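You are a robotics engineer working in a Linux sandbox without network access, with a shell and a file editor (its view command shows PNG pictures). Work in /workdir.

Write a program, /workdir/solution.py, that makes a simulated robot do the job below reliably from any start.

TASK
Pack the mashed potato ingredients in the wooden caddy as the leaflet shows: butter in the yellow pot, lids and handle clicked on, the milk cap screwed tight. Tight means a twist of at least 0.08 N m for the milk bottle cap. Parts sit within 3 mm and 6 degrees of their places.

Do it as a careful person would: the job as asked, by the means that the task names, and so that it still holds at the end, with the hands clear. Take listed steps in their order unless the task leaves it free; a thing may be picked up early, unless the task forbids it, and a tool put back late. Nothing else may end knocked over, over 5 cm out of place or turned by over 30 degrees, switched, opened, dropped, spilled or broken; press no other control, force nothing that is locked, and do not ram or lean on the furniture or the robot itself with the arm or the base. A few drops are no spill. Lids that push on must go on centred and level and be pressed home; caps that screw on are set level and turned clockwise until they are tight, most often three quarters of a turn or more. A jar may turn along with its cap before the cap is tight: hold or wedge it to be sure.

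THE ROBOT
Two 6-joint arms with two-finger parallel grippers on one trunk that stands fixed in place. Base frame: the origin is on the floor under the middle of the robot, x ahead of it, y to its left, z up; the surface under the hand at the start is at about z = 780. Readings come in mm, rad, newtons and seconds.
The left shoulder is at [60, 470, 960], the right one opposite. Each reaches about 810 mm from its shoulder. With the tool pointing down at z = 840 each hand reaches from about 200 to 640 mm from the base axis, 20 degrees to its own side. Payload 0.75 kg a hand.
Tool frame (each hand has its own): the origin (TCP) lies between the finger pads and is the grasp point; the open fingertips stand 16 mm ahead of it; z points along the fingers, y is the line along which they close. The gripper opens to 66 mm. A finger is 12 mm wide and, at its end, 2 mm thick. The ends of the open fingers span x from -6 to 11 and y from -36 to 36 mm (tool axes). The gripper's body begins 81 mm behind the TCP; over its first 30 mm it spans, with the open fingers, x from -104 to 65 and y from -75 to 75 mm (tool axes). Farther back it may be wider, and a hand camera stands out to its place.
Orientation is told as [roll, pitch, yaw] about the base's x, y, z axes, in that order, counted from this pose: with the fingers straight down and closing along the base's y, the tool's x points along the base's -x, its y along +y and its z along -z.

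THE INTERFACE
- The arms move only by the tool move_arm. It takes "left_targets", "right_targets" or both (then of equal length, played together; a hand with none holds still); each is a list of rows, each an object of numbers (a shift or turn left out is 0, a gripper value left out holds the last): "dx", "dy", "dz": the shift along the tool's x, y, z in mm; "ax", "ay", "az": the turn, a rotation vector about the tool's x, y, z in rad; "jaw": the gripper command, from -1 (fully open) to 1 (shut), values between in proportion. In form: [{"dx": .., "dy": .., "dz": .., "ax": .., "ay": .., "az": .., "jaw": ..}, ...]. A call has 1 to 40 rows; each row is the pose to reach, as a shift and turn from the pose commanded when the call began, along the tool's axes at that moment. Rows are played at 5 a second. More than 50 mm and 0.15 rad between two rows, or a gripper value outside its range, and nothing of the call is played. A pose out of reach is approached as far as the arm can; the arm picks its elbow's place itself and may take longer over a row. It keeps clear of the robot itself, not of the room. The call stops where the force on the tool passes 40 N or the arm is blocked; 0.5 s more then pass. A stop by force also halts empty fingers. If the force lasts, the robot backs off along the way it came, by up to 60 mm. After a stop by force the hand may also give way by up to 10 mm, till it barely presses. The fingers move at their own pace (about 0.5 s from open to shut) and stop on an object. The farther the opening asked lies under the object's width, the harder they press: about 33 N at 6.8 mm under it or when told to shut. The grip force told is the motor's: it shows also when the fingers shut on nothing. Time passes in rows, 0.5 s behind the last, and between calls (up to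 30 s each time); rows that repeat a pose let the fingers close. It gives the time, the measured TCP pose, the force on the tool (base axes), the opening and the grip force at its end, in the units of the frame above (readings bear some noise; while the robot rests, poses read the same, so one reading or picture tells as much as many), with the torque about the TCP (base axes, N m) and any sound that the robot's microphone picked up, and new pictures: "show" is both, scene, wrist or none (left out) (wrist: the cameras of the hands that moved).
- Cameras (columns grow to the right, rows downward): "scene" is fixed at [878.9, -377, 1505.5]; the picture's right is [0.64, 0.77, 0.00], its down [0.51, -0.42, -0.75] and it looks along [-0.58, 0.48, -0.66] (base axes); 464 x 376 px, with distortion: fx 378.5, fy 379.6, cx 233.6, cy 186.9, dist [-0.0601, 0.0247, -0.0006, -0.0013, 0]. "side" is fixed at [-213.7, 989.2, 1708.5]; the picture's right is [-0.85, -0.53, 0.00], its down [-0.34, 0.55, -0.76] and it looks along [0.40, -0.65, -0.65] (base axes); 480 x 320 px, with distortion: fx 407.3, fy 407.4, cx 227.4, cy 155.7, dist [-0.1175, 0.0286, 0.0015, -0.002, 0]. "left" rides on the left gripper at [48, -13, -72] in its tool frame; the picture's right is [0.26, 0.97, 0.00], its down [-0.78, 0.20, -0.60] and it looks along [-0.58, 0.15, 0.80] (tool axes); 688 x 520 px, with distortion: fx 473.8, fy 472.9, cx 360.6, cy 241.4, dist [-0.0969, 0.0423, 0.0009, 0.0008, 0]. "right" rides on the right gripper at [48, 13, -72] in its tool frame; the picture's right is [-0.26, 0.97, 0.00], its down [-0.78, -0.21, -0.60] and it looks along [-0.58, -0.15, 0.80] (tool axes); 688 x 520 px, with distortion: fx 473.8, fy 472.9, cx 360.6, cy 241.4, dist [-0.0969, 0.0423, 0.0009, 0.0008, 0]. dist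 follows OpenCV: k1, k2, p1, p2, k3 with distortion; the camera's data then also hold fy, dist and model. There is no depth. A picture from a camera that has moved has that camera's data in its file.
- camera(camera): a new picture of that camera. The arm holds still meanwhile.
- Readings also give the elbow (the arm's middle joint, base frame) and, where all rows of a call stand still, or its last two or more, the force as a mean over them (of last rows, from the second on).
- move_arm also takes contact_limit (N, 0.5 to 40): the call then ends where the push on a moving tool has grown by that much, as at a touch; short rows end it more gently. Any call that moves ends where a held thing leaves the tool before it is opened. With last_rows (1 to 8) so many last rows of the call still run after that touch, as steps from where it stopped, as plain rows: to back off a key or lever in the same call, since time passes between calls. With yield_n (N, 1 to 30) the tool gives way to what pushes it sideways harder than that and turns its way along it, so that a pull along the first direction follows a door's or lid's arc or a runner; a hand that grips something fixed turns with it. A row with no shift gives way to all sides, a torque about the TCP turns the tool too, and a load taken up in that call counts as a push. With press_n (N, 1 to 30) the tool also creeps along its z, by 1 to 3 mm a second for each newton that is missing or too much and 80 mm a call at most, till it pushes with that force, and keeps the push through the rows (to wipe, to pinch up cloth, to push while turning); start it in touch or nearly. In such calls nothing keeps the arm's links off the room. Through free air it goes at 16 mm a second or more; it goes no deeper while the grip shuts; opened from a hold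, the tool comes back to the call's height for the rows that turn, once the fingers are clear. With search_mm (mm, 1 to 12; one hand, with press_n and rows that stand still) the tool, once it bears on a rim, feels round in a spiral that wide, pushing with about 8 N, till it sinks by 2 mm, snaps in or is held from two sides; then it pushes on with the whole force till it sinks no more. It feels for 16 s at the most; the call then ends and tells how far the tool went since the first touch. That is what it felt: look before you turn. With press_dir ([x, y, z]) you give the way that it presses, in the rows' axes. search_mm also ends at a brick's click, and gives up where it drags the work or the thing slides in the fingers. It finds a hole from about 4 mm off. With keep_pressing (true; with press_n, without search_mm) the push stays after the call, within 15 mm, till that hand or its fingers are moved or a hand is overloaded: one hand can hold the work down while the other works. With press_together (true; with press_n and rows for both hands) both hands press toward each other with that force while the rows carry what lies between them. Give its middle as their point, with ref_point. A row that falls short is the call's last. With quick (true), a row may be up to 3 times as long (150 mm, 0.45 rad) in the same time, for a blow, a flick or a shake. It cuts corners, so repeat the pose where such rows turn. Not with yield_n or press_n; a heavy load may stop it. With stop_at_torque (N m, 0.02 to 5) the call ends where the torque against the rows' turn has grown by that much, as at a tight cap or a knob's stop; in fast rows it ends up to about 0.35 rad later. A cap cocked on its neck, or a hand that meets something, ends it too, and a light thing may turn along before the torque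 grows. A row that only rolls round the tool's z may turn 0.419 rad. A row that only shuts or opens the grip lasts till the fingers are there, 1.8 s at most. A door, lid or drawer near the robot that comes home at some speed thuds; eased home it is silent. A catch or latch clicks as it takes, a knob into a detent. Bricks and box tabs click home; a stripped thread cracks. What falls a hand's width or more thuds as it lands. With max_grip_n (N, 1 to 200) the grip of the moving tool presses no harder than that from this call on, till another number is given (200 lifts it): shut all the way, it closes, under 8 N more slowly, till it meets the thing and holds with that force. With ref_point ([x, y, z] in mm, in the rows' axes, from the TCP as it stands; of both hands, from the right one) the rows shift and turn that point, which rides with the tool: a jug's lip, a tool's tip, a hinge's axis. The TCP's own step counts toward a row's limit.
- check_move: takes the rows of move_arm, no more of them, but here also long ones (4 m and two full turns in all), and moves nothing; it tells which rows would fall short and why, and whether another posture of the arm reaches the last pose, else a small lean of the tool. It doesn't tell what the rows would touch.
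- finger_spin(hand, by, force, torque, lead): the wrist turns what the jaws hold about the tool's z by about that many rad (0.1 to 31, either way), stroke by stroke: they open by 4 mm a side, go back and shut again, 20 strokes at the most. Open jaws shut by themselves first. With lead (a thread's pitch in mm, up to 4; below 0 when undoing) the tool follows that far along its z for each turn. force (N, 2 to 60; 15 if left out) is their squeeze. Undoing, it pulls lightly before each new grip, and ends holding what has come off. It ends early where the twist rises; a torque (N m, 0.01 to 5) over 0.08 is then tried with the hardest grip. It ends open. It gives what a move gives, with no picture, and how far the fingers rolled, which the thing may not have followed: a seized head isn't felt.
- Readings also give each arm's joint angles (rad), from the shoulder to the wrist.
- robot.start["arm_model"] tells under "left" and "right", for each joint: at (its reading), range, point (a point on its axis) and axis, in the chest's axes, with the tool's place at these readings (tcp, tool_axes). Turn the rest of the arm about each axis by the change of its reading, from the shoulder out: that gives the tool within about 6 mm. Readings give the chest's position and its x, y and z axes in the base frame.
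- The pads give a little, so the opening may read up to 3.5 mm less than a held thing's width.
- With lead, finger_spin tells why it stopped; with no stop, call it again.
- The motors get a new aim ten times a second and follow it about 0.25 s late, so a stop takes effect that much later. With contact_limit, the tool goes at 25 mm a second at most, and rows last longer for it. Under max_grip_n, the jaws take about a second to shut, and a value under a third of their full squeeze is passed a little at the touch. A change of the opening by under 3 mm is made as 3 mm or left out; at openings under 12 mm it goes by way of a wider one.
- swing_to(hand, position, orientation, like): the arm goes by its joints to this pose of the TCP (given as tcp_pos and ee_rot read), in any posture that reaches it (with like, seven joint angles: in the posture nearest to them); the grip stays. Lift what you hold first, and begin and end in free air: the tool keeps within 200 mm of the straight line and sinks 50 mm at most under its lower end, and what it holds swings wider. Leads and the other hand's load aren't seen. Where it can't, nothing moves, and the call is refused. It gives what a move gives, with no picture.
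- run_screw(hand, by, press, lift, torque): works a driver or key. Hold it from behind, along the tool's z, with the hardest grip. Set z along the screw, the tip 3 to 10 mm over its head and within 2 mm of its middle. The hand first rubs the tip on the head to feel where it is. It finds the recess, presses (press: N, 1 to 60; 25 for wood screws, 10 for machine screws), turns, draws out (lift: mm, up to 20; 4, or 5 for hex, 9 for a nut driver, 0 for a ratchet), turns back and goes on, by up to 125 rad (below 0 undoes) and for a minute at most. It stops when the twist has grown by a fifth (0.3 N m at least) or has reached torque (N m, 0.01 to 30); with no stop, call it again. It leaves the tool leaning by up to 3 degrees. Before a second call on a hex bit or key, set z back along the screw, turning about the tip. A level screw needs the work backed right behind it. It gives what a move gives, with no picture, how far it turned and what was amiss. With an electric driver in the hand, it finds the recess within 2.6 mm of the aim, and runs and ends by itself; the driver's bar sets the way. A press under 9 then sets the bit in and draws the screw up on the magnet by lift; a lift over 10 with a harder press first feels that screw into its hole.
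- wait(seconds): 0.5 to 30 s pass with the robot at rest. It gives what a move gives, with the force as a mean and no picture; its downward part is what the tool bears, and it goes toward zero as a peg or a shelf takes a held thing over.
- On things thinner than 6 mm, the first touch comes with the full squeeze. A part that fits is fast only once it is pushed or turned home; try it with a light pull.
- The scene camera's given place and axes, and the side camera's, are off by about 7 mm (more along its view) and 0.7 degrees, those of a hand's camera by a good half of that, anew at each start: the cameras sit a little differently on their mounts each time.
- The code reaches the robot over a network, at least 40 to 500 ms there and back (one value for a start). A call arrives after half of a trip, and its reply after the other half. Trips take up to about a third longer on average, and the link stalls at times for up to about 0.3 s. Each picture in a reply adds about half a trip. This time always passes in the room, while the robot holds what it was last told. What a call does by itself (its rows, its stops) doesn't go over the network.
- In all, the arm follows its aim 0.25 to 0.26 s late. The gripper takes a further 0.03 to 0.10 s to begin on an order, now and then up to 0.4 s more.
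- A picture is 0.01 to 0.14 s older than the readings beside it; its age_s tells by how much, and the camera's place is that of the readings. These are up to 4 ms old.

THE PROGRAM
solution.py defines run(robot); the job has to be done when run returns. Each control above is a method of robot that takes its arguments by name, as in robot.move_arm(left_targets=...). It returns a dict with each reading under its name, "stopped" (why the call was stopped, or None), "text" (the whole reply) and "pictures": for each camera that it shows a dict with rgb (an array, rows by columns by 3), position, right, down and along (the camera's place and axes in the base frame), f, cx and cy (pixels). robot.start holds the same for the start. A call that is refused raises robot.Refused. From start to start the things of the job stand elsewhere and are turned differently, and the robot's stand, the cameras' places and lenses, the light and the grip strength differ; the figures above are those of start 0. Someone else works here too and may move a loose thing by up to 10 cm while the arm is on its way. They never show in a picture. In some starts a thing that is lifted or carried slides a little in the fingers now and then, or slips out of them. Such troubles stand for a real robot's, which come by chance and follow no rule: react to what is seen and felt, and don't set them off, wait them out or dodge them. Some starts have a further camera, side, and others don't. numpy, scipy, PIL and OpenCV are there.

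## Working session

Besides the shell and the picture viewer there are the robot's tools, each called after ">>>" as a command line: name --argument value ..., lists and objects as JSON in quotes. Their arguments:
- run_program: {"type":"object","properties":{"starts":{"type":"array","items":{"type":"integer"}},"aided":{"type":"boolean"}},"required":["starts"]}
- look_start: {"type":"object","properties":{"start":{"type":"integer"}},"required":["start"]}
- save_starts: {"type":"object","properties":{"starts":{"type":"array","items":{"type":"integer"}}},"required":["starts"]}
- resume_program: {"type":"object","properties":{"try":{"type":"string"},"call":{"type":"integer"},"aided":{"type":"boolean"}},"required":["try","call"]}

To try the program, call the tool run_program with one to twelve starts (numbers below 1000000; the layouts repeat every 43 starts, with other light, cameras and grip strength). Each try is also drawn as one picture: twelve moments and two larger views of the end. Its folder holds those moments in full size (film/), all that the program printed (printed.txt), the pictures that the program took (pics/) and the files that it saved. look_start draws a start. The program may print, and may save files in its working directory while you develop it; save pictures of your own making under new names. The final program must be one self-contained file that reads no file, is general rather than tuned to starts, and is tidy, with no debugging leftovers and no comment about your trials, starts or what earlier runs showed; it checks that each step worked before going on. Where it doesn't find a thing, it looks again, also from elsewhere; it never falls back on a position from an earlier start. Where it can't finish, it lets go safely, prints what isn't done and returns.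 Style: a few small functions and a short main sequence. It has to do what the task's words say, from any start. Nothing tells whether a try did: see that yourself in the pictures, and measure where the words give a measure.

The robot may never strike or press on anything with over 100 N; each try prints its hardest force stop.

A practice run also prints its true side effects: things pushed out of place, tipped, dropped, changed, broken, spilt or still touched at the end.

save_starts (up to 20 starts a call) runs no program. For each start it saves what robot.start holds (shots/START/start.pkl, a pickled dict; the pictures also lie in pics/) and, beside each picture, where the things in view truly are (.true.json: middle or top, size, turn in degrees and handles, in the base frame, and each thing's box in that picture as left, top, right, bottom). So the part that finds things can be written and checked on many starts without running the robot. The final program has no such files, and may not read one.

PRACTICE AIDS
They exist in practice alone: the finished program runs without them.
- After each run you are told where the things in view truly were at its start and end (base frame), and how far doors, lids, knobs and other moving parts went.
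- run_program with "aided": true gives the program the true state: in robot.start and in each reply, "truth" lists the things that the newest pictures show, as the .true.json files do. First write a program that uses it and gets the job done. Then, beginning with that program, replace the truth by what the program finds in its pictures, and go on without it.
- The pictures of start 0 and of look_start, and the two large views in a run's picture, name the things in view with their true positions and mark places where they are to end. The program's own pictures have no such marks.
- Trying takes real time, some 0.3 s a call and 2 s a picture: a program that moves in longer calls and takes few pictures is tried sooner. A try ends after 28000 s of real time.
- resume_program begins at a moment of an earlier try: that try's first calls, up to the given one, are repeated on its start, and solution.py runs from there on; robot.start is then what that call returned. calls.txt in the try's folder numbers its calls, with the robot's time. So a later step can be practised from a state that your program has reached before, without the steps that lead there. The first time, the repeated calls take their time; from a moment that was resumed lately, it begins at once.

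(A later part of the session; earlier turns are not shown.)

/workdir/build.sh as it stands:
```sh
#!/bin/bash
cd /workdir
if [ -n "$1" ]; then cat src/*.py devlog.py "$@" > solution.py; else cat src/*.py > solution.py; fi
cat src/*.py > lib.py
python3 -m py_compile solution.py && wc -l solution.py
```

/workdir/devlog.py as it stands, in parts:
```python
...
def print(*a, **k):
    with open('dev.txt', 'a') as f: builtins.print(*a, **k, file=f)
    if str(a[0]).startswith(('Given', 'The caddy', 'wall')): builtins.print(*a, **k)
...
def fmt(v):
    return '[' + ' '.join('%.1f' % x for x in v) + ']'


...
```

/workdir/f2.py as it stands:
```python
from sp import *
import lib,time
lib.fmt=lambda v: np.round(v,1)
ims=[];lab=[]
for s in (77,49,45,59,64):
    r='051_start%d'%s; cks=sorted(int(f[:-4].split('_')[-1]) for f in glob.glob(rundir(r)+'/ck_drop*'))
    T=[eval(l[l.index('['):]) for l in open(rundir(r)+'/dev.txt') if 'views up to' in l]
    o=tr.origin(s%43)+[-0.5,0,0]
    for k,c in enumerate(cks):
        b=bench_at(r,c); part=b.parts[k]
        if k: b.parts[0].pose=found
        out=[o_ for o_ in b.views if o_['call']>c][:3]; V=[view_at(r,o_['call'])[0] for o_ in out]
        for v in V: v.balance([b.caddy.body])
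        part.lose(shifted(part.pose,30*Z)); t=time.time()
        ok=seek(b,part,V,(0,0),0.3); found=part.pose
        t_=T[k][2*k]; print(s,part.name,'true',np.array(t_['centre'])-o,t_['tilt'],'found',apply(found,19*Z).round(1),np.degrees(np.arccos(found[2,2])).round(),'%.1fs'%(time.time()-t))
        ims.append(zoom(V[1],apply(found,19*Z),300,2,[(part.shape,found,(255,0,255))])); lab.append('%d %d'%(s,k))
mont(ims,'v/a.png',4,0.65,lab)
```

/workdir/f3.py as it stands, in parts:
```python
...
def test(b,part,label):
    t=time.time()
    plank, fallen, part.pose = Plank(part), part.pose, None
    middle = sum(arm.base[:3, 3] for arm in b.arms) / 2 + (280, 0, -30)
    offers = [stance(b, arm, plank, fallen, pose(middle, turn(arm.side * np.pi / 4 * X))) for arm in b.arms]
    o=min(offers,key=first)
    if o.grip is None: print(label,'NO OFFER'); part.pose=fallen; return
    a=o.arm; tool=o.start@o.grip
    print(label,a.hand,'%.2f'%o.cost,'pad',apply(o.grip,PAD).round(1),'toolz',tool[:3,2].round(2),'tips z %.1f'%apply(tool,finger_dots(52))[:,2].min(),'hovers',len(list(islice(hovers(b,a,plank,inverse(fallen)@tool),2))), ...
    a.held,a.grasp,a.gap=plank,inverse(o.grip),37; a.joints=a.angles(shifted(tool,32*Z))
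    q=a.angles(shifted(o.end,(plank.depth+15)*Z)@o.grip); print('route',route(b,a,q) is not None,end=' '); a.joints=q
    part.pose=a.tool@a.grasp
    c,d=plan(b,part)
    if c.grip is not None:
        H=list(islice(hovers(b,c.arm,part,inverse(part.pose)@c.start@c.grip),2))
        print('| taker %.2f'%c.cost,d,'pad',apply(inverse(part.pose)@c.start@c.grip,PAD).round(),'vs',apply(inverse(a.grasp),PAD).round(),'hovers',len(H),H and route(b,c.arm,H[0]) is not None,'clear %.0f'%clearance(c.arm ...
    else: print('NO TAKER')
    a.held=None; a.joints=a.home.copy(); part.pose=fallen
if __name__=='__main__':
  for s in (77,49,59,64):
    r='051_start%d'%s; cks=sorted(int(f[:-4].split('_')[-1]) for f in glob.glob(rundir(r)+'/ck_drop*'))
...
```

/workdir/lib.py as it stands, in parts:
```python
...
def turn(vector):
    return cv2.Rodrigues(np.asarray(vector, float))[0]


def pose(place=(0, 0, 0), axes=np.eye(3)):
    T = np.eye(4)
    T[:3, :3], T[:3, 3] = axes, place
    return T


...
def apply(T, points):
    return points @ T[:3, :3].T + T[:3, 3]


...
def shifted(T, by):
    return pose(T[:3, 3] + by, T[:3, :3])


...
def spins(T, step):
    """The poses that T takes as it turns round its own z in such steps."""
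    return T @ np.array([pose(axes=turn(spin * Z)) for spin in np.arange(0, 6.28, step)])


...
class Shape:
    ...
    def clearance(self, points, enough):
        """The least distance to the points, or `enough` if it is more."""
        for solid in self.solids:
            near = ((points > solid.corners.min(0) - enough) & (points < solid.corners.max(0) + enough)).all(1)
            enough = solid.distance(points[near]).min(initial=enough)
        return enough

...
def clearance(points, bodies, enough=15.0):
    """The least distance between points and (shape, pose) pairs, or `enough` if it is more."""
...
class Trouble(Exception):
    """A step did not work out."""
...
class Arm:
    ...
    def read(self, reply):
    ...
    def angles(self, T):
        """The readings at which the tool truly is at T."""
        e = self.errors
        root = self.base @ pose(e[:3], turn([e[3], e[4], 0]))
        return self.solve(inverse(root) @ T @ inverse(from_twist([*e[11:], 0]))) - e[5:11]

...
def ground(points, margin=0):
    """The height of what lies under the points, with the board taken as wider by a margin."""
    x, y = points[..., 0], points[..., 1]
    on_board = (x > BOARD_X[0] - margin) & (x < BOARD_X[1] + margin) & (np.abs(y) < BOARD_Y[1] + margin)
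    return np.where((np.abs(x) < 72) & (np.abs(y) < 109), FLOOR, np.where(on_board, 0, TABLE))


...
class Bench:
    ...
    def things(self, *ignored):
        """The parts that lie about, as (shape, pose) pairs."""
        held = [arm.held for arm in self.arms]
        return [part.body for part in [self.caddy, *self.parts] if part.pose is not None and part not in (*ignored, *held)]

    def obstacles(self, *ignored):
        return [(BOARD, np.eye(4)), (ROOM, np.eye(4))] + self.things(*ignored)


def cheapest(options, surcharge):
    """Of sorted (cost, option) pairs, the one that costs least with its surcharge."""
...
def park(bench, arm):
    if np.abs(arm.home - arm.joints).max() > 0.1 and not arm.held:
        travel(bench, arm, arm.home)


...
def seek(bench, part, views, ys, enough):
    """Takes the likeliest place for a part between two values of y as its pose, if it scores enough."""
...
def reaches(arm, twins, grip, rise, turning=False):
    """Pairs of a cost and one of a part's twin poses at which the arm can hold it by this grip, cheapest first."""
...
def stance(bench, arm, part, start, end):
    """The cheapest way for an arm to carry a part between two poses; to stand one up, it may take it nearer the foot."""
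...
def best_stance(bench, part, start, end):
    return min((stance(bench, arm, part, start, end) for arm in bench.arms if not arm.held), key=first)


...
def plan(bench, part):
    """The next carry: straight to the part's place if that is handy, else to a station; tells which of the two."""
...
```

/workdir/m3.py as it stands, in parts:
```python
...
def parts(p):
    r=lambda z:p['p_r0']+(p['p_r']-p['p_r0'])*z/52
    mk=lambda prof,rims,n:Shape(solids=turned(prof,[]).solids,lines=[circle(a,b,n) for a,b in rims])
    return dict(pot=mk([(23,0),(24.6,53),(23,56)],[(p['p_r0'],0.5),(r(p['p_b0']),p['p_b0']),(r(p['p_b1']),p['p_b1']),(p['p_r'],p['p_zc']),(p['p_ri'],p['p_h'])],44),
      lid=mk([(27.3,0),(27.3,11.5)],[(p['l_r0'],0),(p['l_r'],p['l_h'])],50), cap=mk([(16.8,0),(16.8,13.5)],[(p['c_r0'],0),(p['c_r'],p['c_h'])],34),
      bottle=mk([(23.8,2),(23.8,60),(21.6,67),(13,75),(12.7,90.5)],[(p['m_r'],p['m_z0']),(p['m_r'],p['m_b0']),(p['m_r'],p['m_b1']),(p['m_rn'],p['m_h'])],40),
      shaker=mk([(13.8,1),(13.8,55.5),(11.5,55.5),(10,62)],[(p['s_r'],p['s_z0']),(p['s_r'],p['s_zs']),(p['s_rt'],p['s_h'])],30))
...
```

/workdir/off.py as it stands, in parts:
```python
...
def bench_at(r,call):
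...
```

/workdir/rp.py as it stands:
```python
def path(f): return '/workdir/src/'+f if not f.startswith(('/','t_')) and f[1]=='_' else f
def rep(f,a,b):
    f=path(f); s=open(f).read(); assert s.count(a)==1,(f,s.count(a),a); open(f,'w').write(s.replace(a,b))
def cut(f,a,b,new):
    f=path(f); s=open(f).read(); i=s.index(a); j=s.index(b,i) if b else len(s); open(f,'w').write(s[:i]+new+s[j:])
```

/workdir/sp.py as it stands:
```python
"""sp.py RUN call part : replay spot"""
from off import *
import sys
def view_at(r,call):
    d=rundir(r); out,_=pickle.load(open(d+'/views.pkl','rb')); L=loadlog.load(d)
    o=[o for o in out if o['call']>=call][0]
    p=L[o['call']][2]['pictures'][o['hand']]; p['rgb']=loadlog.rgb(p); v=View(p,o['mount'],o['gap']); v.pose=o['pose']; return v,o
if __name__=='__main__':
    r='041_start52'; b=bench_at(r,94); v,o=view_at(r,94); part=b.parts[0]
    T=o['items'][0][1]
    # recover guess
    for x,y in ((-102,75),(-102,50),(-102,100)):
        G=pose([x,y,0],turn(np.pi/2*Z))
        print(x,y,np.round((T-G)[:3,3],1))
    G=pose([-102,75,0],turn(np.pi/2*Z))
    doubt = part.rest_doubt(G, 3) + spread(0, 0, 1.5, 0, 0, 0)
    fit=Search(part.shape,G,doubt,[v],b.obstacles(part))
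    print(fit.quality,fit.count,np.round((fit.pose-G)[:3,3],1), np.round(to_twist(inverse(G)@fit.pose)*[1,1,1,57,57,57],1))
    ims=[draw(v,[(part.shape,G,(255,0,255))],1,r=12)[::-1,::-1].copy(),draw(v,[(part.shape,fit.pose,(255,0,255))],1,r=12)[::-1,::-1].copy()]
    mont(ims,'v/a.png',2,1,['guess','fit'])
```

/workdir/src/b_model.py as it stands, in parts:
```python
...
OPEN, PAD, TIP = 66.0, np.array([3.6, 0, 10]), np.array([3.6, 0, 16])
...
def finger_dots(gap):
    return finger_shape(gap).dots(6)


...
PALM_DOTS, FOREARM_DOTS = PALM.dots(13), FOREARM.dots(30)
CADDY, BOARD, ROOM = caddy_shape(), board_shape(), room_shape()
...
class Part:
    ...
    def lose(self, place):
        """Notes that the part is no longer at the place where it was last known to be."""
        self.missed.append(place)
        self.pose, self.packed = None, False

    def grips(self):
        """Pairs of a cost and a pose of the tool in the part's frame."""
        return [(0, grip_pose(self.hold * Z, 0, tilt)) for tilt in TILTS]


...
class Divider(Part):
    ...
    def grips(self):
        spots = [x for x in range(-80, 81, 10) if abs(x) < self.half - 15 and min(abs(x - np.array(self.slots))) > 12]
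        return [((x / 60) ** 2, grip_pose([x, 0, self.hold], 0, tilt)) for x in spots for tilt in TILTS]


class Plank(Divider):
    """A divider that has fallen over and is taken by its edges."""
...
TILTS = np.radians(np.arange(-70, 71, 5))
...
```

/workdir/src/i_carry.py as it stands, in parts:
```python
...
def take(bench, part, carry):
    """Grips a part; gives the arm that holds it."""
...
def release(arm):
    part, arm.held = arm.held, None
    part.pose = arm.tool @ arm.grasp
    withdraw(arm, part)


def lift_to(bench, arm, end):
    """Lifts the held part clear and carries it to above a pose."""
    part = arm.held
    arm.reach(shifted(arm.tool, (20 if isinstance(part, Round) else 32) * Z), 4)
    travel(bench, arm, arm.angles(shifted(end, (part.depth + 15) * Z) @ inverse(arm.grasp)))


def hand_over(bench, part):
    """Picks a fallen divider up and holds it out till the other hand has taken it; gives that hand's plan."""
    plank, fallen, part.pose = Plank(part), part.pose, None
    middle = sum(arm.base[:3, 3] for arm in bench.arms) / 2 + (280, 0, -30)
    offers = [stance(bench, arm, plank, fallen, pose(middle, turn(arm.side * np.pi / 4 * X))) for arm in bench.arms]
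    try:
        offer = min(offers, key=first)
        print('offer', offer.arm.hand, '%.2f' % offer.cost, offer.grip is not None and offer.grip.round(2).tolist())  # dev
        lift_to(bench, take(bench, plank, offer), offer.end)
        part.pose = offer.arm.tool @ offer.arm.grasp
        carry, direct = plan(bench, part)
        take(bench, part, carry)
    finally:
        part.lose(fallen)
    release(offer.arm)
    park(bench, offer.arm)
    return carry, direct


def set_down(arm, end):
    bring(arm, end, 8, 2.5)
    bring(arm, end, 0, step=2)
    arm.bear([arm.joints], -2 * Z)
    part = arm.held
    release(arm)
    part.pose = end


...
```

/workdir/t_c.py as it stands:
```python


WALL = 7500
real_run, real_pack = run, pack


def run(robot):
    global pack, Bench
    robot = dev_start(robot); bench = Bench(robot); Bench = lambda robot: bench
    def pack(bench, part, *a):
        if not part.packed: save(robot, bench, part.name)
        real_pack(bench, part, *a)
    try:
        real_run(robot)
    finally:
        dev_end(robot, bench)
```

```bash
cd /workdir
cat > f4.py <<'EOF'
from f3 import *
import collections
for r,c in (('051_start77',100),('051_start49',98),('051_start59',96),('051_start45',94)):
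    b=bench_at(r,c); part=b.parts[1]; b.parts[0].pose=None
    out=[o_ for o_ in b.views if o_['call']>c][:3]; V=[view_at(r,o_['call'])[0] for o_ in out]
    part.lose(shifted(part.pose,30*Z)); seek(b,part,V,(0,0),0.3); T=part.pose
    plank=Plank(part); part.pose=None; arm=b.arms[1]
    print(r,T[:3,2:].T.round(2).tolist(),[(p.name,p.pose[:2,3].round()) for p in b.parts if p.pose is not None and p.side<0])
    why=collections.defaultdict(list)
    for cost,g in plank.grips():
        p=reaches(arm,spins(T,np.pi),g,25)
        if not p: continue
        tool=p[0][1]@g; tools = [tool, tool @ pose(-20 * Z), tool @ pose(-45 * Z), shifted(tool, 20 * Z)]
        blades = np.vstack([apply(t, finger_dots(52)) for t in tools]); low=(blades[:,2]-ground(blades,3)).min()
        if low<-0.5: continue
        hand=np.vstack([apply(t, PALM_DOTS) for t in tools])
        B=blades[blades[:,2]>7]
        why[int(round(apply(g,PAD)[0]))].append((round(min(clearance(B,b.obstacles(),7),clearance(hand,b.obstacles(),20)/2-2),1),round(clearance(B,[(ROOM,np.eye(4))],7),1),round(clearance(B,b.things(),7),1),round(clearance(hand,b.obstacles(),20)),round(low,1),round(cost,2),tool[:3,2].round(2).tolist()))
    for x in sorted(why): print('  ',x,[float(v) if not isinstance(v,list) else v for v in max(why[x])])
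EOF
python3 f4.py
```

```text
051_start77 [[-0.93, -0.01, -0.37], [49.02, -279.19, 17.22]] [('right short divider', array([  98., -280.])), ('milk bottle', array([ -55., -195.])), ('milk cap', array([ -70., -265.])), ('salt', array([ -10., -320.])), ('pepper', array([  54., -167.])), ('salt top', array([  51., -493.])), ('pepper top', array([ -61., -507.])), ('handle', array([145.,   0.]))]
   -67 [4.5, 4.5, 7.0, 20.0, 3.4, 1.82, [0.17, 0.49, -0.86]]
   -66 [3.5, 3.5, 7.0, 20.0, 1.6, 1.42, [0.17, 0.49, -0.86]]
   -65 [-0.2, 0.5, -0.2, 20.0, 5.0, 1.68, [0.11, 0.25, -0.96]]
   -64 [-0.8, -0.8, 6.6, 20.0, 1.4, 1.08, [0.1, 0.49, -0.87]]
   -63 [-1.4, -1.4, 3.4, 4.0, 0.8, 1.42, [0.19, 0.25, -0.95]]
   -62 [0.3, 0.5, 3.0, 5.0, 2.7, 1.82, [0.19, 0.25, -0.95]]
   -61 [-0.7, -0.7, 7.0, 4.0, 1.6, 1.82, [0.17, 0.49, -0.86]]
   -57 [-1.1, 1.0, -1.1, 20.0, 3.2, 1.96, [0.17, 0.49, -0.86]]
   -56 [-1.8, -0.7, -1.8, 20.0, 1.5, 1.56, [0.17, 0.49, -0.86]]
   -55 [-3.7, -1.4, -3.5, -3.0, 0.8, 1.56, [0.19, -0.27, -0.94]]
   -54 [-1.5, -0.5, 5.1, 1.0, 6.4, 2.22, [0.11, -0.01, -0.99]]
   -53 [-1.3, -1.3, 7.0, 11.0, 1.0, 1.56, [0.19, 0.25, -0.95]]
   -52 [2.9, 2.9, 6.3, 12.0, 0.5, 1.7, [0.27, 0.25, -0.93]]
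   -51 [-0.5, -0.5, 7.0, 6.0, 1.7, 1.96, [0.17, 0.49, -0.86]]
   -47 [-4.8, -0.5, -4.8, -4.0, 1.7, 2.1, [0.17, -0.51, -0.84]]
   -46 [-2.5, -2.5, 6.7, 3.0, 7.7, 2.63, [0.03, -0.27, -0.96]]
   -45 [-1.9, -1.9, 6.8, 3.0, 5.8, 2.23, [0.03, -0.27, -0.96]]
   -44 [-1.3, -1.3, 7.0, 19.0, 3.0, 1.63, [0.02, 0.24, -0.97]]
   -43 [1.2, 1.2, 7.0, 20.0, 1.1, 1.7, [0.19, 0.25, -0.95]]
   -42 [5.3, 5.3, 7.0, 16.0, 0.6, 1.84, [0.27, 0.25, -0.93]]
   -41 [1.1, 2.1, 2.6, 6.0, 4.2, 2.37, [0.1, 0.49, -0.87]]
   -37 [-5.4, 4.4, -5.4, -2.0, 1.8, 2.24, [0.17, -0.51, -0.84]]
   -36 [-3.4, 5.1, 7.0, -3.0, 7.8, 2.77, [0.03, -0.27, -0.96]]
   -35 [-3.4, 5.6, -1.5, -3.0, 1.1, 1.84, [0.19, -0.27, -0.94]]
   -34 [6.6, 6.6, 7.0, 20.0, 2.2, 2.03, [-0.06, 0.24, -0.97]]
   -33 [7.0, 7.0, 7.0, 20.0, 6.1, 2.37, [0.02, 0.24, -0.97]]
   -32 [7.0, 7.0, 7.0, 20.0, 8.0, 2.77, [0.02, 0.24, -0.97]]
   -31 [-0.4, 7.0, -0.4, 13.0, 5.8, 3.03, [-0.05, 0.49, -0.87]]
   31 [-0.5, 7.0, 7.0, 3.0, 5.8, 3.03, [-0.05, 0.49, -0.87]]
   32 [2.5, 6.7, 7.0, 9.0, 7.0, 3.03, [-0.06, 0.24, -0.97]]
   33 [1.5, 6.1, 7.0, 7.0, 5.0, 2.63, [-0.06, 0.24, -0.97]]
   34 [4.5, 4.5, 7.0, 15.0, 8.1, 3.03, [-0.06, -0.01, -1.0]]
   35 [-2.7, 2.5, 4.3, -1.0, 5.9, 2.37, [0.03, -0.27, -0.96]]
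   36 [-1.8, 4.2, 5.9, 0.0, 7.9, 2.77, [0.03, -0.27, -0.96]]
   37 [-6.1, 3.5, -6.1, -3.0, 1.9, 2.24, [0.17, -0.51, -0.84]]
   41 [-1.7, -0.2, 7.0, 1.0, 6.6, 2.63, [0.02, 0.49, -0.87]]
   42 [-1.4, -1.4, 7.0, 4.0, 7.8, 2.63, [0.02, 0.24, -0.97]]
   43 [-2.2, -1.1, 7.0, 0.0, 3.5, 1.97, [0.11, 0.25, -0.96]]
   44 [-1.3, -1.3, 7.0, 3.0, 1.3, 1.89, [-0.05, 0.49, -0.87]]
   45 [-2.7, -1.8, 5.7, -1.0, 5.8, 2.23, [0.03, -0.27, -0.96]]
   46 [-2.4, -2.4, 5.8, 0.0, 7.7, 2.63, [0.03, -0.27, -0.96]]
   47 [-5.8, -2.2, -5.8, 20.0, 7.0, 2.89, [-0.05, 0.49, -0.87]]
   51 [-2.8, -2.8, 7.0, 2.0, 5.5, 2.75, [-0.05, 0.49, -0.87]]
   52 [-1.8, -1.6, 7.0, 0.0, 5.2, 2.22, [0.11, 0.25, -0.96]]
   53 [-2.6, -1.3, 3.5, -1.0, 0.9, 1.56, [0.19, 0.25, -0.95]]
   54 [-1.6, -0.5, 3.2, 1.0, 6.4, 2.22, [0.11, -0.01, -0.99]]
   55 [-3.8, -3.7, -0.3, -4.0, 3.2, 1.82, [0.11, -0.27, -0.96]]
   56 [-0.7, -0.7, -0.5, 20.0, 1.5, 1.56, [0.17, 0.49, -0.86]]
   57 [0.3, 1.0, 0.3, 20.0, 3.3, 1.96, [0.17, 0.49, -0.86]]
   61 [-2.6, -2.6, 7.0, -1.0, 6.3, 2.35, [0.02, 0.49, -0.87]]
   62 [-1.7, 0.5, -0.4, 1.0, 2.7, 1.82, [0.19, 0.25, -0.95]]
   63 [-2.5, -2.5, 5.0, 6.0, 3.2, 1.68, [0.11, 0.25, -0.96]]
   64 [-0.1, -0.1, 4.3, 19.0, -0.2, 0.82, [0.19, 0.25, -0.95]]
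   65 [4.3, 4.3, 5.1, 18.0, 0.3, 1.16, [0.27, 0.25, -0.93]]
   66 [5.6, 6.7, 5.6, 15.0, -0.1, 1.3, [0.35, 0.25, -0.9]]
   67 [4.4, 4.4, 7.0, 20.0, 3.4, 1.82, [0.17, 0.49, -0.86]]
051_start49 [[-0.91, -0.0, -0.42], [52.12, -278.79, 19.21]] [('right short divider', array([  98., -280.])), ('milk bottle', array([ -55., -195.])), ('milk cap', array([ -70., -265.])), ('salt', array([ -10., -320.])), ('pepper', array([ -10., -382.])), ('salt top', array([  66., -457.])), ('pepper top', array([ -94., -485.])), ('handle', array([145.,   0.]))]
   -67 [0.9, 2.4, 7.0, 6.0, 6.1, 2.35, [0.07, -0.51, -0.86]]
   -66 [0.5, 1.3, 7.0, 5.0, 7.3, 2.35, [0.08, -0.27, -0.96]]
   -65 [-0.6, -0.6, 6.5, 4.0, 5.4, 1.95, [0.08, -0.27, -0.96]]
   -64 [0.1, 0.1, 7.0, 5.0, 8.6, 2.35, [0.08, -0.01, -1.0]]
   -63 [-1.2, 1.5, 4.0, 2.0, 0.7, 1.42, [0.25, 0.25, -0.94]]
   -62 [-0.7, 3.3, 3.9, 3.0, 2.6, 1.82, [0.25, 0.25, -0.94]]
   -61 [-1.5, -1.5, 7.0, 3.0, 8.4, 2.61, [-0.0, 0.49, -0.87]]
   -57 [-1.4, -1.4, 5.9, 2.0, 6.2, 2.49, [0.07, -0.51, -0.86]]
   -56 [-1.2, -1.2, 6.1, 2.0, 7.4, 2.49, [0.08, -0.27, -0.96]]
   -55 [-1.3, -1.3, 6.2, 2.0, 5.4, 2.09, [0.08, -0.27, -0.96]]
   -54 [0.1, 0.1, 7.0, 6.0, 8.6, 2.49, [0.08, -0.01, -1.0]]
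   -53 [1.5, 1.5, 7.0, 11.0, 0.8, 1.56, [0.25, 0.25, -0.94]]
   -52 [3.4, 3.4, 7.0, 12.0, 2.7, 1.96, [0.25, 0.25, -0.94]]
   -51 [-1.5, -1.5, 7.0, 4.0, 8.5, 2.75, [-0.0, 0.49, -0.87]]
   -47 [-1.4, -1.4, 4.4, 2.0, 6.3, 2.63, [0.07, -0.51, -0.86]]
   -46 [-1.0, -1.0, 7.0, 7.0, 6.7, 2.49, [-0.01, -0.51, -0.86]]
   -45 [-1.5, -1.5, 7.0, 5.0, 7.7, 2.49, [-0.01, -0.27, -0.96]]
   -44 [0.2, 0.2, 7.0, 6.0, 8.7, 2.63, [0.08, -0.01, -1.0]]
   -43 [2.9, 4.0, 7.0, 10.0, 0.9, 1.7, [0.25, 0.25, -0.94]]
   -42 [3.7, 3.7, 7.0, 14.0, 5.1, 2.37, [0.16, 0.25, -0.95]]
   -41 [-0.9, 0.3, 5.2, 2.0, 8.5, 2.89, [-0.0, 0.49, -0.87]]
   -37 [-1.1, 3.2, 7.0, 2.0, 8.5, 3.03, [-0.01, -0.51, -0.86]]
   -36 [-1.3, 4.7, 7.0, 1.0, 9.7, 3.03, [-0.01, -0.27, -0.96]]
   -35 [-2.2, 4.1, 7.0, 0.0, 7.8, 2.63, [-0.01, -0.27, -0.96]]
   -34 [5.8, 5.9, 7.0, 16.0, 4.9, 2.03, [-0.0, 0.25, -0.97]]
   -33 [6.6, 6.6, 7.0, 18.0, 7.8, 2.63, [-0.0, 0.25, -0.97]]
   -32 [7.0, 7.0, 7.0, 20.0, 9.8, 3.03, [-0.0, 0.25, -0.97]]
   -31 [-0.6, 7.0, -0.1, 3.0, 8.6, 3.03, [-0.0, 0.49, -0.87]]
   31 [-0.0, 7.0, 7.0, 4.0, 8.6, 3.03, [-0.0, 0.49, -0.87]]
   32 [2.0, 6.7, 7.0, 8.0, 9.8, 3.03, [-0.0, 0.25, -0.97]]
   33 [1.3, 6.2, 7.0, 7.0, 7.8, 2.63, [-0.0, 0.25, -0.97]]
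   34 [4.4, 5.0, 7.0, 13.0, 11.0, 3.03, [-0.01, -0.01, -1.0]]
   35 [-0.6, 2.9, 7.0, 3.0, 7.8, 2.63, [-0.01, -0.27, -0.96]]
   36 [-0.4, 3.8, 7.0, 3.0, 9.7, 3.03, [-0.01, -0.27, -0.96]]
   37 [-1.5, 1.9, 7.0, 1.0, 8.5, 3.03, [-0.01, -0.51, -0.86]]
   41 [0.3, 0.3, 7.0, 5.0, 8.5, 2.89, [-0.0, 0.49, -0.87]]
   42 [-0.4, 1.4, 7.0, 3.0, 7.5, 2.63, [0.08, 0.25, -0.96]]
   43 [-1.3, -0.5, 7.0, 1.0, 5.6, 2.23, [0.08, 0.25, -0.96]]
   44 [0.2, 0.2, 7.0, 6.0, 8.7, 2.63, [0.08, -0.01, -1.0]]
   45 [-1.5, -1.5, 7.0, 3.0, 7.7, 2.49, [-0.01, -0.27, -0.96]]
   46 [-1.5, -1.5, 7.0, 5.0, 9.6, 2.89, [-0.01, -0.27, -0.96]]
   47 [-1.5, -1.5, 7.0, 1.0, 8.5, 2.89, [-0.01, -0.51, -0.86]]
   51 [-1.5, -1.5, 7.0, 4.0, 8.4, 2.75, [-0.0, 0.49, -0.87]]
   52 [-1.1, -1.1, 7.0, 3.0, 7.4, 2.49, [0.08, 0.25, -0.96]]
   53 [-1.3, -1.3, 7.0, 4.0, 5.5, 2.09, [0.08, 0.25, -0.96]]
   54 [0.1, 0.1, 7.0, 5.0, 8.6, 2.49, [0.08, -0.01, -1.0]]
   55 [-1.5, -1.5, 7.0, 3.0, 7.6, 2.35, [-0.01, -0.27, -0.96]]
   56 [-1.4, -1.4, 7.0, 4.0, 6.7, 2.35, [-0.01, -0.51, -0.86]]
   57 [-1.5, -1.5, 7.0, 6.0, 8.4, 2.75, [-0.01, -0.51, -0.86]]
   61 [-1.5, -1.5, 7.0, 4.0, 8.3, 2.61, [-0.0, 0.49, -0.87]]
   62 [0.2, 1.1, 2.7, 4.0, 4.9, 2.08, [0.16, 0.25, -0.95]]
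   63 [-0.8, -0.8, 3.6, 2.0, 3.0, 1.68, [0.16, 0.25, -0.95]]
   64 [0.1, 0.1, 7.0, 6.0, 8.6, 2.35, [0.08, -0.01, -1.0]]
   65 [-1.5, -1.5, 7.0, 8.0, 7.5, 2.21, [-0.01, -0.27, -0.96]]
   66 [-0.6, 1.3, 7.0, 3.0, 7.3, 2.35, [0.08, -0.27, -0.96]]
   67 [0.2, 0.2, 7.0, 8.0, 8.3, 2.61, [-0.01, -0.51, -0.86]]
051_start59 [[-0.94, -0.0, -0.34], [48.62, -278.01, 16.03]] [('right short divider', array([  98., -280.])), ('milk bottle', array([ -55., -195.])), ('milk cap', array([ -70., -265.])), ('salt', array([   8., -172.])), ('pepper', array([-108., -440.])), ('salt top', array([ -73., -320.])), ('pepper top', array([ -30., -457.])), ('handle', array([145.,   0.]))]
   -67 [3.3, 3.3, 7.0, 20.0, 2.6, 1.82, [0.15, 0.5, -0.85]]
   -66 [3.8, 3.8, 7.0, 20.0, 1.4, 1.56, [0.25, 0.25, -0.93]]
   -65 [0.8, 0.8, 7.0, 20.0, 1.8, 1.42, [0.17, 0.25, -0.95]]
   -64 [5.9, 5.9, 7.0, 20.0, 0.2, 1.3, [0.34, -0.0, -0.94]]
   -63 [-1.2, -1.2, 7.0, 6.0, 3.6, 1.68, [0.09, 0.25, -0.96]]
   -62 [2.5, 2.5, 7.0, 17.0, 1.3, 1.56, [0.25, -0.26, -0.93]]
   -61 [0.8, 0.8, 7.0, 19.0, -0.4, 1.56, [0.23, 0.5, -0.84]]
   -57 [1.3, 1.3, 7.0, 20.0, 0.2, 1.7, [0.23, 0.5, -0.84]]
   -56 [2.5, 2.5, 7.0, 20.0, 1.3, 1.7, [0.25, 0.25, -0.93]]
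   -55 [-1.6, -1.6, 7.0, 20.0, 6.6, 2.09, [0.0, 0.25, -0.97]]
   -54 [5.8, 5.8, 7.0, 20.0, 0.1, 1.44, [0.34, -0.0, -0.94]]
   -53 [-0.9, -0.9, 7.0, 19.0, 1.8, 1.56, [0.17, -0.26, -0.95]]
   -52 [2.4, 2.4, 7.0, 15.0, 1.3, 1.7, [0.25, -0.26, -0.93]]
   -51 [0.8, 0.8, 7.0, 20.0, -0.3, 1.7, [0.23, 0.5, -0.84]]
   -47 [1.3, 1.3, 7.0, 20.0, 0.1, 1.84, [0.23, 0.5, -0.84]]
   -46 [2.4, 2.4, 7.0, 20.0, 1.3, 1.84, [0.25, 0.25, -0.93]]
   -45 [0.7, 0.7, 7.0, 20.0, 4.1, 1.97, [0.09, 0.25, -0.96]]
   -44 [5.8, 5.8, 7.0, 16.0, 0.1, 1.58, [0.34, -0.0, -0.94]]
   -43 [0.8, 0.8, 7.0, 13.0, 1.7, 1.7, [0.17, -0.26, -0.95]]
   -42 [4.9, 4.9, 7.0, 15.0, 1.2, 1.84, [0.25, -0.26, -0.93]]
   -41 [5.2, 5.2, 7.0, 20.0, -0.3, 1.84, [0.23, 0.5, -0.84]]
   -37 [7.0, 7.0, 7.0, 20.0, 0.1, 1.98, [0.23, 0.5, -0.84]]
   -36 [7.0, 7.0, 7.0, 20.0, 6.0, 2.51, [0.09, 0.25, -0.96]]
   -35 [7.0, 7.0, 7.0, 20.0, 1.7, 1.84, [0.17, 0.25, -0.95]]
   -34 [7.0, 7.0, 7.0, 20.0, 9.7, 2.77, [0.0, -0.0, -1.0]]
   -33 [7.0, 7.0, 7.0, 18.0, 4.2, 2.63, [-0.08, -0.26, -0.96]]
   -32 [7.0, 7.0, 7.0, 20.0, 6.1, 3.03, [-0.08, -0.26, -0.96]]
   -31 [6.9, 6.9, 7.0, 20.0, 4.7, 3.03, [-0.07, 0.5, -0.87]]
   31 [6.9, 6.9, 7.0, 20.0, 7.0, 2.77, [0.0, 0.5, -0.87]]
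   32 [7.0, 7.0, 7.0, 20.0, 8.4, 2.77, [0.0, -0.26, -0.96]]
   33 [7.0, 7.0, 7.0, 20.0, 6.5, 2.37, [0.0, -0.26, -0.96]]
   34 [7.0, 7.0, 7.0, 20.0, 7.2, 2.51, [0.09, -0.0, -1.0]]
   35 [6.5, 6.5, 7.0, 20.0, 1.7, 1.84, [0.17, 0.25, -0.95]]
   36 [7.0, 7.0, 7.0, 20.0, 1.2, 1.98, [0.25, 0.25, -0.93]]
   37 [6.3, 6.3, 7.0, 20.0, 0.1, 1.98, [0.23, 0.5, -0.84]]
   41 [5.3, 5.3, 7.0, 20.0, -0.3, 1.84, [0.23, 0.5, -0.84]]
   42 [4.8, 4.8, 7.0, 20.0, 1.2, 1.84, [0.25, -0.26, -0.93]]
   43 [0.8, 0.8, 7.0, 20.0, 1.7, 1.7, [0.17, -0.26, -0.95]]
   44 [5.8, 5.8, 7.0, 20.0, 0.1, 1.58, [0.34, -0.0, -0.94]]
   45 [0.8, 0.8, 7.0, 20.0, 1.8, 1.7, [0.17, 0.25, -0.95]]
   46 [2.4, 2.4, 7.0, 20.0, 1.3, 1.84, [0.25, 0.25, -0.93]]
   47 [1.3, 1.3, 7.0, 20.0, 0.2, 1.84, [0.23, 0.5, -0.84]]
   51 [1.3, 1.3, 7.0, 18.0, 0.1, 1.7, [0.23, -0.5, -0.83]]
   52 [2.4, 2.4, 7.0, 20.0, 1.3, 1.7, [0.25, -0.26, -0.93]]
   53 [-0.8, -0.8, 7.0, 20.0, 1.7, 1.56, [0.17, -0.26, -0.95]]
   54 [5.8, 5.8, 7.0, 20.0, 0.1, 1.44, [0.34, -0.0, -0.94]]
   55 [-1.5, -1.5, 7.0, 20.0, 6.7, 2.09, [0.0, 0.25, -0.97]]
   56 [2.5, 2.5, 7.0, 20.0, 1.3, 1.7, [0.25, 0.25, -0.93]]
   57 [1.4, 1.4, 7.0, 20.0, 0.2, 1.7, [0.23, 0.5, -0.84]]
   61 [1.3, 1.3, 7.0, 19.0, 0.2, 1.56, [0.23, -0.5, -0.83]]
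   62 [2.5, 2.5, 7.0, 20.0, 1.3, 1.56, [0.25, -0.26, -0.93]]
   63 [-1.3, -1.3, 6.2, 8.0, 3.6, 1.68, [0.09, 0.25, -0.96]]
   64 [5.9, 5.9, 7.0, 20.0, 0.2, 1.3, [0.34, -0.0, -0.94]]
   65 [3.0, 3.0, 7.0, 20.0, -0.5, 1.16, [0.25, 0.25, -0.93]]
   66 [3.7, 3.7, 7.0, 20.0, 1.4, 1.56, [0.25, 0.25, -0.93]]
   67 [3.2, 3.2, 7.0, 20.0, 2.6, 1.82, [0.15, 0.5, -0.85]]
051_start45 [[-0.94, -0.0, -0.34], [46.86, -280.76, 16.0]] [('right short divider', array([  98., -280.])), ('milk bottle', array([ -55., -195.])), ('milk cap', array([ -70., -265.])), ('salt', array([ -10., -320.])), ('pepper', array([ -89., -437.])), ('salt top', array([ -72., -320.])), ('pepper top', array([  73., -467.])), ('handle', array([145.,   0.]))]
   -67 [5.3, 6.1, 7.0, 15.0, 0.8, 1.56, [0.23, 0.49, -0.84]]
   -66 [2.6, 2.6, 7.0, 19.0, 1.4, 1.42, [0.15, 0.49, -0.86]]
   -65 [1.2, 3.5, 1.2, 20.0, 0.1, 1.16, [0.25, 0.25, -0.94]]
   -64 [-0.9, -0.9, 0.3, 20.0, 4.4, 1.35, [0.0, 0.25, -0.97]]
   -63 [-2.8, -2.8, 2.7, 5.0, 0.8, 1.42, [0.17, 0.25, -0.95]]
   -62 [-0.3, 1.4, 1.9, 3.0, 0.3, 1.56, [0.25, 0.25, -0.94]]
   -61 [-2.0, -2.0, 7.0, 5.0, 1.5, 1.82, [0.15, 0.49, -0.86]]
   -57 [0.0, 1.8, 0.0, 19.0, 0.7, 1.7, [0.23, 0.49, -0.84]]
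   -56 [-2.2, -2.2, -0.9, 20.0, 1.3, 1.56, [0.15, 0.49, -0.86]]
   -55 [-2.7, -2.7, 5.4, 3.0, 5.6, 2.09, [0.0, -0.27, -0.96]]
   -54 [-1.0, -1.0, 7.0, 8.0, 6.8, 2.09, [0.0, -0.01, -1.0]]
   -53 [-2.0, -2.0, 7.0, 13.0, 0.9, 1.56, [0.17, 0.25, -0.95]]
   -52 [1.5, 1.5, 5.1, 13.0, 0.4, 1.7, [0.25, 0.25, -0.94]]
   -51 [-1.7, -1.7, 7.0, 12.0, 6.5, 2.49, [0.0, 0.49, -0.87]]
   -47 [-2.6, -2.6, 3.7, 3.0, 6.5, 2.63, [-0.0, -0.51, -0.86]]
   -46 [-1.0, -0.9, 7.0, 2.0, 7.7, 2.63, [0.0, -0.27, -0.96]]
   -45 [-2.6, -2.6, 6.6, 1.0, 5.7, 2.23, [0.0, -0.27, -0.96]]
   -44 [-1.0, -1.0, 7.0, 10.0, 8.9, 2.63, [0.0, -0.01, -1.0]]
   -43 [-0.1, -0.1, 7.0, 20.0, 1.0, 1.7, [0.17, 0.25, -0.95]]
   -42 [3.9, 3.9, 7.0, 17.0, 0.6, 1.84, [0.25, 0.25, -0.94]]
   -41 [0.7, 0.7, 1.8, 6.0, 4.2, 2.37, [0.08, 0.49, -0.87]]
   -37 [-0.4, 2.2, 7.0, 3.0, 4.2, 3.03, [-0.08, -0.51, -0.86]]
   -36 [0.6, 4.3, 7.0, 5.0, 5.4, 3.03, [-0.08, -0.27, -0.96]]
   -35 [-0.4, 3.8, 7.0, 3.0, 3.5, 2.63, [-0.08, -0.27, -0.96]]
   -34 [7.0, 7.0, 7.0, 20.0, 3.1, 1.77, [0.0, 0.25, -0.97]]
   -33 [7.0, 7.0, 7.0, 20.0, 6.0, 2.37, [0.0, 0.25, -0.97]]
   -32 [7.0, 7.0, 7.0, 20.0, 8.0, 2.77, [0.0, 0.25, -0.97]]
   -31 [-0.3, 7.0, -0.3, 13.0, 4.4, 3.03, [-0.07, 0.49, -0.87]]
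   31 [-0.7, 7.0, 6.8, 3.0, 4.3, 3.03, [-0.07, 0.49, -0.87]]
   32 [2.4, 7.0, 7.0, 9.0, 5.5, 3.03, [-0.08, 0.25, -0.97]]
   33 [1.4, 7.0, 7.0, 7.0, 3.6, 2.63, [-0.08, 0.25, -0.97]]
   34 [5.1, 5.1, 7.0, 17.0, 6.7, 3.03, [-0.09, -0.01, -1.0]]
   35 [-0.6, 3.2, 7.0, 3.0, 3.5, 2.63, [-0.08, -0.27, -0.96]]
   36 [-0.3, 2.7, 7.0, 3.0, 5.4, 3.03, [-0.08, -0.27, -0.96]]
   37 [-0.2, 1.0, 6.7, 4.0, 4.3, 3.03, [-0.08, -0.51, -0.86]]
   41 [-0.5, -0.2, 7.0, 3.0, 4.2, 2.89, [-0.07, 0.49, -0.87]]
   42 [-0.7, -0.7, 7.0, 7.0, 5.4, 2.89, [-0.08, 0.25, -0.97]]
   43 [-1.3, -1.3, 7.0, 2.0, 5.9, 2.23, [0.0, 0.25, -0.97]]
   44 [-0.9, -0.9, 7.0, 10.0, 8.9, 2.63, [0.0, -0.01, -1.0]]
   45 [-2.8, -2.8, 4.6, 0.0, 5.8, 2.23, [0.0, -0.27, -0.96]]
   46 [-1.1, -0.9, 5.7, 2.0, 7.7, 2.63, [0.0, -0.27, -0.96]]
   47 [-3.0, -3.0, 3.6, -2.0, 6.5, 2.63, [-0.0, -0.51, -0.86]]
   51 [-3.3, -1.7, 7.0, -3.0, 6.5, 2.49, [0.0, 0.49, -0.87]]
   52 [-2.3, -1.4, 7.0, -1.0, 5.2, 2.22, [0.09, 0.25, -0.97]]
   53 [-2.6, -2.6, 7.0, 0.0, 3.3, 1.82, [0.09, 0.25, -0.97]]
   54 [-1.2, -1.2, 7.0, 8.0, 6.8, 2.09, [0.0, -0.01, -1.0]]
   55 [-2.7, -2.7, 3.7, 0.0, 5.6, 2.09, [0.0, -0.27, -0.96]]
   56 [-2.0, -2.0, 0.3, 20.0, 6.2, 2.09, [0.0, 0.49, -0.87]]
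   57 [0.5, 1.8, 0.5, 15.0, 0.7, 1.7, [0.23, 0.49, -0.84]]
   61 [-3.3, -2.7, 7.0, -3.0, 6.3, 2.35, [0.0, 0.49, -0.87]]
   62 [-1.3, -0.9, 0.3, 1.0, 2.7, 1.82, [0.17, 0.25, -0.95]]
   63 [-2.7, -2.7, 7.0, 7.0, 5.6, 1.95, [0.0, 0.25, -0.97]]
   64 [-1.0, -1.0, 7.0, 8.0, 6.7, 1.95, [0.0, -0.01, -1.0]]
   65 [3.5, 3.5, 6.5, 18.0, 0.1, 1.16, [0.25, 0.25, -0.94]]
   66 [5.4, 5.4, 7.0, 20.0, 2.0, 1.56, [0.25, 0.25, -0.94]]
   67 [4.6, 6.0, 7.0, 13.0, 0.9, 1.56, [0.23, 0.49, -0.84]]
```

```bash
cd /workdir && cat > f4.py <<'EOF'
from f3 import *
for r,c in (('051_start77',100),('051_start49',98)):
    b=bench_at(r,c); part=b.parts[1]; b.parts[0].pose=None
    out=[o_ for o_ in b.views if o_['call']>c][:3]; V=[view_at(r,o_['call'])[0] for o_ in out]
    part.lose(shifted(part.pose,30*Z)); seek(b,part,V,(0,0),0.3); T=part.pose
    plank=Plank(part); part.pose=None; arm=b.arms[1]
    middle = sum(a.base[:3, 3] for a in b.arms) / 2 + (280, 0, -30)
    s=stance(b,arm,plank,T,shifted(T,100*Z)); print('pick only',s.cost,arm.angles(s.start@s.grip).round(2),(s.start@s.grip)[:3,:3].round(2).tolist())
    for yaw in (-0.9,-0.6,-0.3,0,0.3,0.6,0.9):
        end=pose(middle, turn(yaw*Z)@turn(arm.side*np.pi/4*X))
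        o=stance(b,arm,plank,T,end)
        print(r,yaw,'%.2f'%o.cost,[arm.angles(t@s.grip).round(2) for t in spins(end,np.pi) if (t@s.grip)[2,2]<0])
EOF
python3 f4.py
```

```text
pick only 1.8587124899557672 [0.28 0.74 1.49 0.28 0.57 1.57] [[-0.07, 0.96, 0.27], [0.97, 0.0, 0.25], [0.23, 0.28, -0.93]]
051_start77 -0.9 2.47 [array([ 1.4 ,  0.77,  1.18, -1.01,  0.93, -0.23])]
051_start77 -0.6 2.51 [array([ 1.36,  0.6 ,  1.46, -1.1 ,  0.6 , -0.3 ])]
051_start77 -0.3 3.55 [array([ 1.27,  0.48,  1.66, -1.13,  0.27, -0.49])]
051_start77 0 inf [array([ 1.14,  0.41,  1.77,  0.84,  0.08, -2.71])]
051_start77 0.3 4.24 [array([0.99, 0.4 , 1.78, 1.26, 0.43, 2.88])]
051_start77 0.6 3.65 [array([0.85, 0.46, 1.69, 1.15, 0.78, 2.71])]
051_start77 0.9 2.90 [array([0.76, 0.57, 1.51, 1.01, 1.11, 2.59])]
pick only 2.2717293661470244 [0.3  0.61 1.72 0.36 0.68 1.58] [[-0.02, 1.0, 0.08], [0.97, -0.0, 0.25], [0.25, 0.08, -0.96]]
051_start49 -0.9 3.96 [array([ 1.24,  0.58,  1.66, -1.63,  0.76,  0.4 ])]
051_start49 -0.6 4.84 [array([ 1.13,  0.52,  1.77, -2.1 ,  0.47,  0.64])]
051_start49 -0.3 inf [array([ 0.99,  0.51,  1.79, -3.09,  0.3 ,  1.39])]
051_start49 0 inf [array([0.86, 0.55, 1.71, 2.13, 0.44, 2.22])]
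051_start49 0.3 4.78 [array([0.77, 0.64, 1.55, 1.65, 0.71, 2.51])]
051_start49 0.6 4.21 [array([0.72, 0.77, 1.32, 1.39, 1.01, 2.61])]
051_start49 0.9 4.09 [array([0.71, 0.94, 1.02, 1.23, 1.32, 2.67])]
```

```bash
cd /workdir && python3 - <<'EOF'
from rp import *
cut('i_carry.py','def hand_over(bench, part):','def set_down(arm, end):','''def offer(bench, part, carry):
    """A pose between the arms, leaning to the free one, in which a carry can end and the free hand take the part."""
    arm, middle = carry.arm, sum(arm.base[:3, 3] for arm in bench.arms) / 2 + 280 * X
    poses = [pose(middle, turn(yaw * Z) @ turn(arm.side * roll * X)) for yaw, roll in product(TILTS[2:27:3], (0.6, 0.8, 1))]
    options = reaches(arm, np.vstack([spins(T, np.pi) for T in poses]), carry.grip, 0)
    cost, end = cheapest(options, lambda T: stance(bench, arm.other, part, T, T).cost)
    print('offer', arm.hand, '%.2f %.2f' % (carry.cost, cost), carry.grip.round(2).tolist(), end is not None and fmt(end[:3, 2] * 10))  # dev
    if end is None:
        raise Trouble(f"the {part.name} cannot be handed over")
    return shifted(end, -(part.depth + 15) * Z)


def hand_over(bench, part):
    """Picks a fallen divider up and holds it out till the other hand has taken it; gives that hand's plan."""
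    plank, fallen, part.pose = Plank(part), part.pose, None
    try:
        pick = best_stance(bench, plank, fallen, fallen)
        lift_to(bench, take(bench, plank, pick), offer(bench, part, pick))
        part.pose = pick.arm.tool @ pick.arm.grasp
        carry, direct = plan(bench, part)
        take(bench, part, carry)
    finally:
        part.lose(fallen)
    release(pick.arm)
    park(bench, pick.arm)
    return carry, direct


''')
EOF
./build.sh t_c.py
python3 - <<'EOF'
s=open('/workdir/f3.py').read()
i=s.index("    middle = sum"); j=s.index("    if o.grip is None")
s=s[:i]+"    o=best_stance(b,plank,fallen,fallen)\n"+s[j:]
s=s.replace("    a=o.arm; tool=","    o=o._replace(end=offer(b,part,o))\n    a=o.arm; tool=").replace("print('route'","print('z',o.end[:3,2].round(2),'route'")
s=s.replace("for s in (77,49,59,64)","for s in (77,49,59,64,45)")
open('/workdir/f3.py','w').write(s)
EOF
python3 f3.py
```

```text
2191 solution.py
77 0 right 1.06 pad [-101.    -1.    19.1] toolz [ 0.19 -0.   -0.98] tips z 4.5 hovers 2 z [-0.49  0.28  0.83] route True | taker 0.85 True pad [20.  0. 29.] vs [-101.   -1.   19.] hovers 2 True clear 27 23s
77 1 right 1.99 pad [-33.7   0.9  18.6] toolz [ 0.11  0.25 -0.96] tips z 0.7 hovers 2 z [0.62 0.36 0.7 ] route True | taker 0.87 True pad [20.  0. 29.] vs [-34.   1.  19.] hovers 2 True clear 8 12s
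49 0 right 1.74 pad [-91.   -0.9  19.2] toolz [-0.16 -0.01 -0.99] tips z 4.6 hovers 2 z [-0.49  0.28  0.83] route True | taker 0.79 True pad [20. -0. 29.] vs [-91.  -1.  19.] hovers 2 True clear 16 25s
49 1 right 2.39 pad [-33.7   0.9  18.6] toolz [ 0.08  0.25 -0.96] tips z 2.8 hovers 2 z [0.73 0.42 0.54] route True | taker 1.30 True pad [20. -0. 29.] vs [-34.   1.  19.] hovers 2 True clear 11 11s
59 0 right 0.69 pad [91.   1.  18.9] toolz [ 0.01  0.   -1.  ] tips z 8.7 hovers 2 z [0.49 0.28 0.83] route True | taker 2.11 True pad [50.  0. 29.] vs [91.  1. 19.] hovers 2 True clear -2 17s
59 1 right 1.43 pad [-34.   -1.   18.7] toolz [ 0.18 -0.   -0.98] tips z -0.1 hovers 2 z [-0.49  0.28  0.83] route True | taker 1.18 True pad [20.  0. 29.] vs [-34.  -1.  19.] hovers 2 True clear 27 12s
64 0 right 0.71 pad [-101.    -1.    18.9] toolz [-0.01 -0.   -1.  ] tips z 8.9 hovers 2 z [-0.49  0.28  0.83] route True | taker 0.40 True pad [-0. -0. 29.] vs [-101.   -1.   19.] hovers 2 True clear 24 23s
45 1 right 1.97 pad [-33.7   0.9  18.6] toolz [ 0.09  0.25 -0.97] tips z 0.7 hovers 2 z [0.62 0.36 0.7 ] route True | taker 0.84 True pad [20. -0. 29.] vs [-34.   1.  19.] hovers 2 True clear 6 12s
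```

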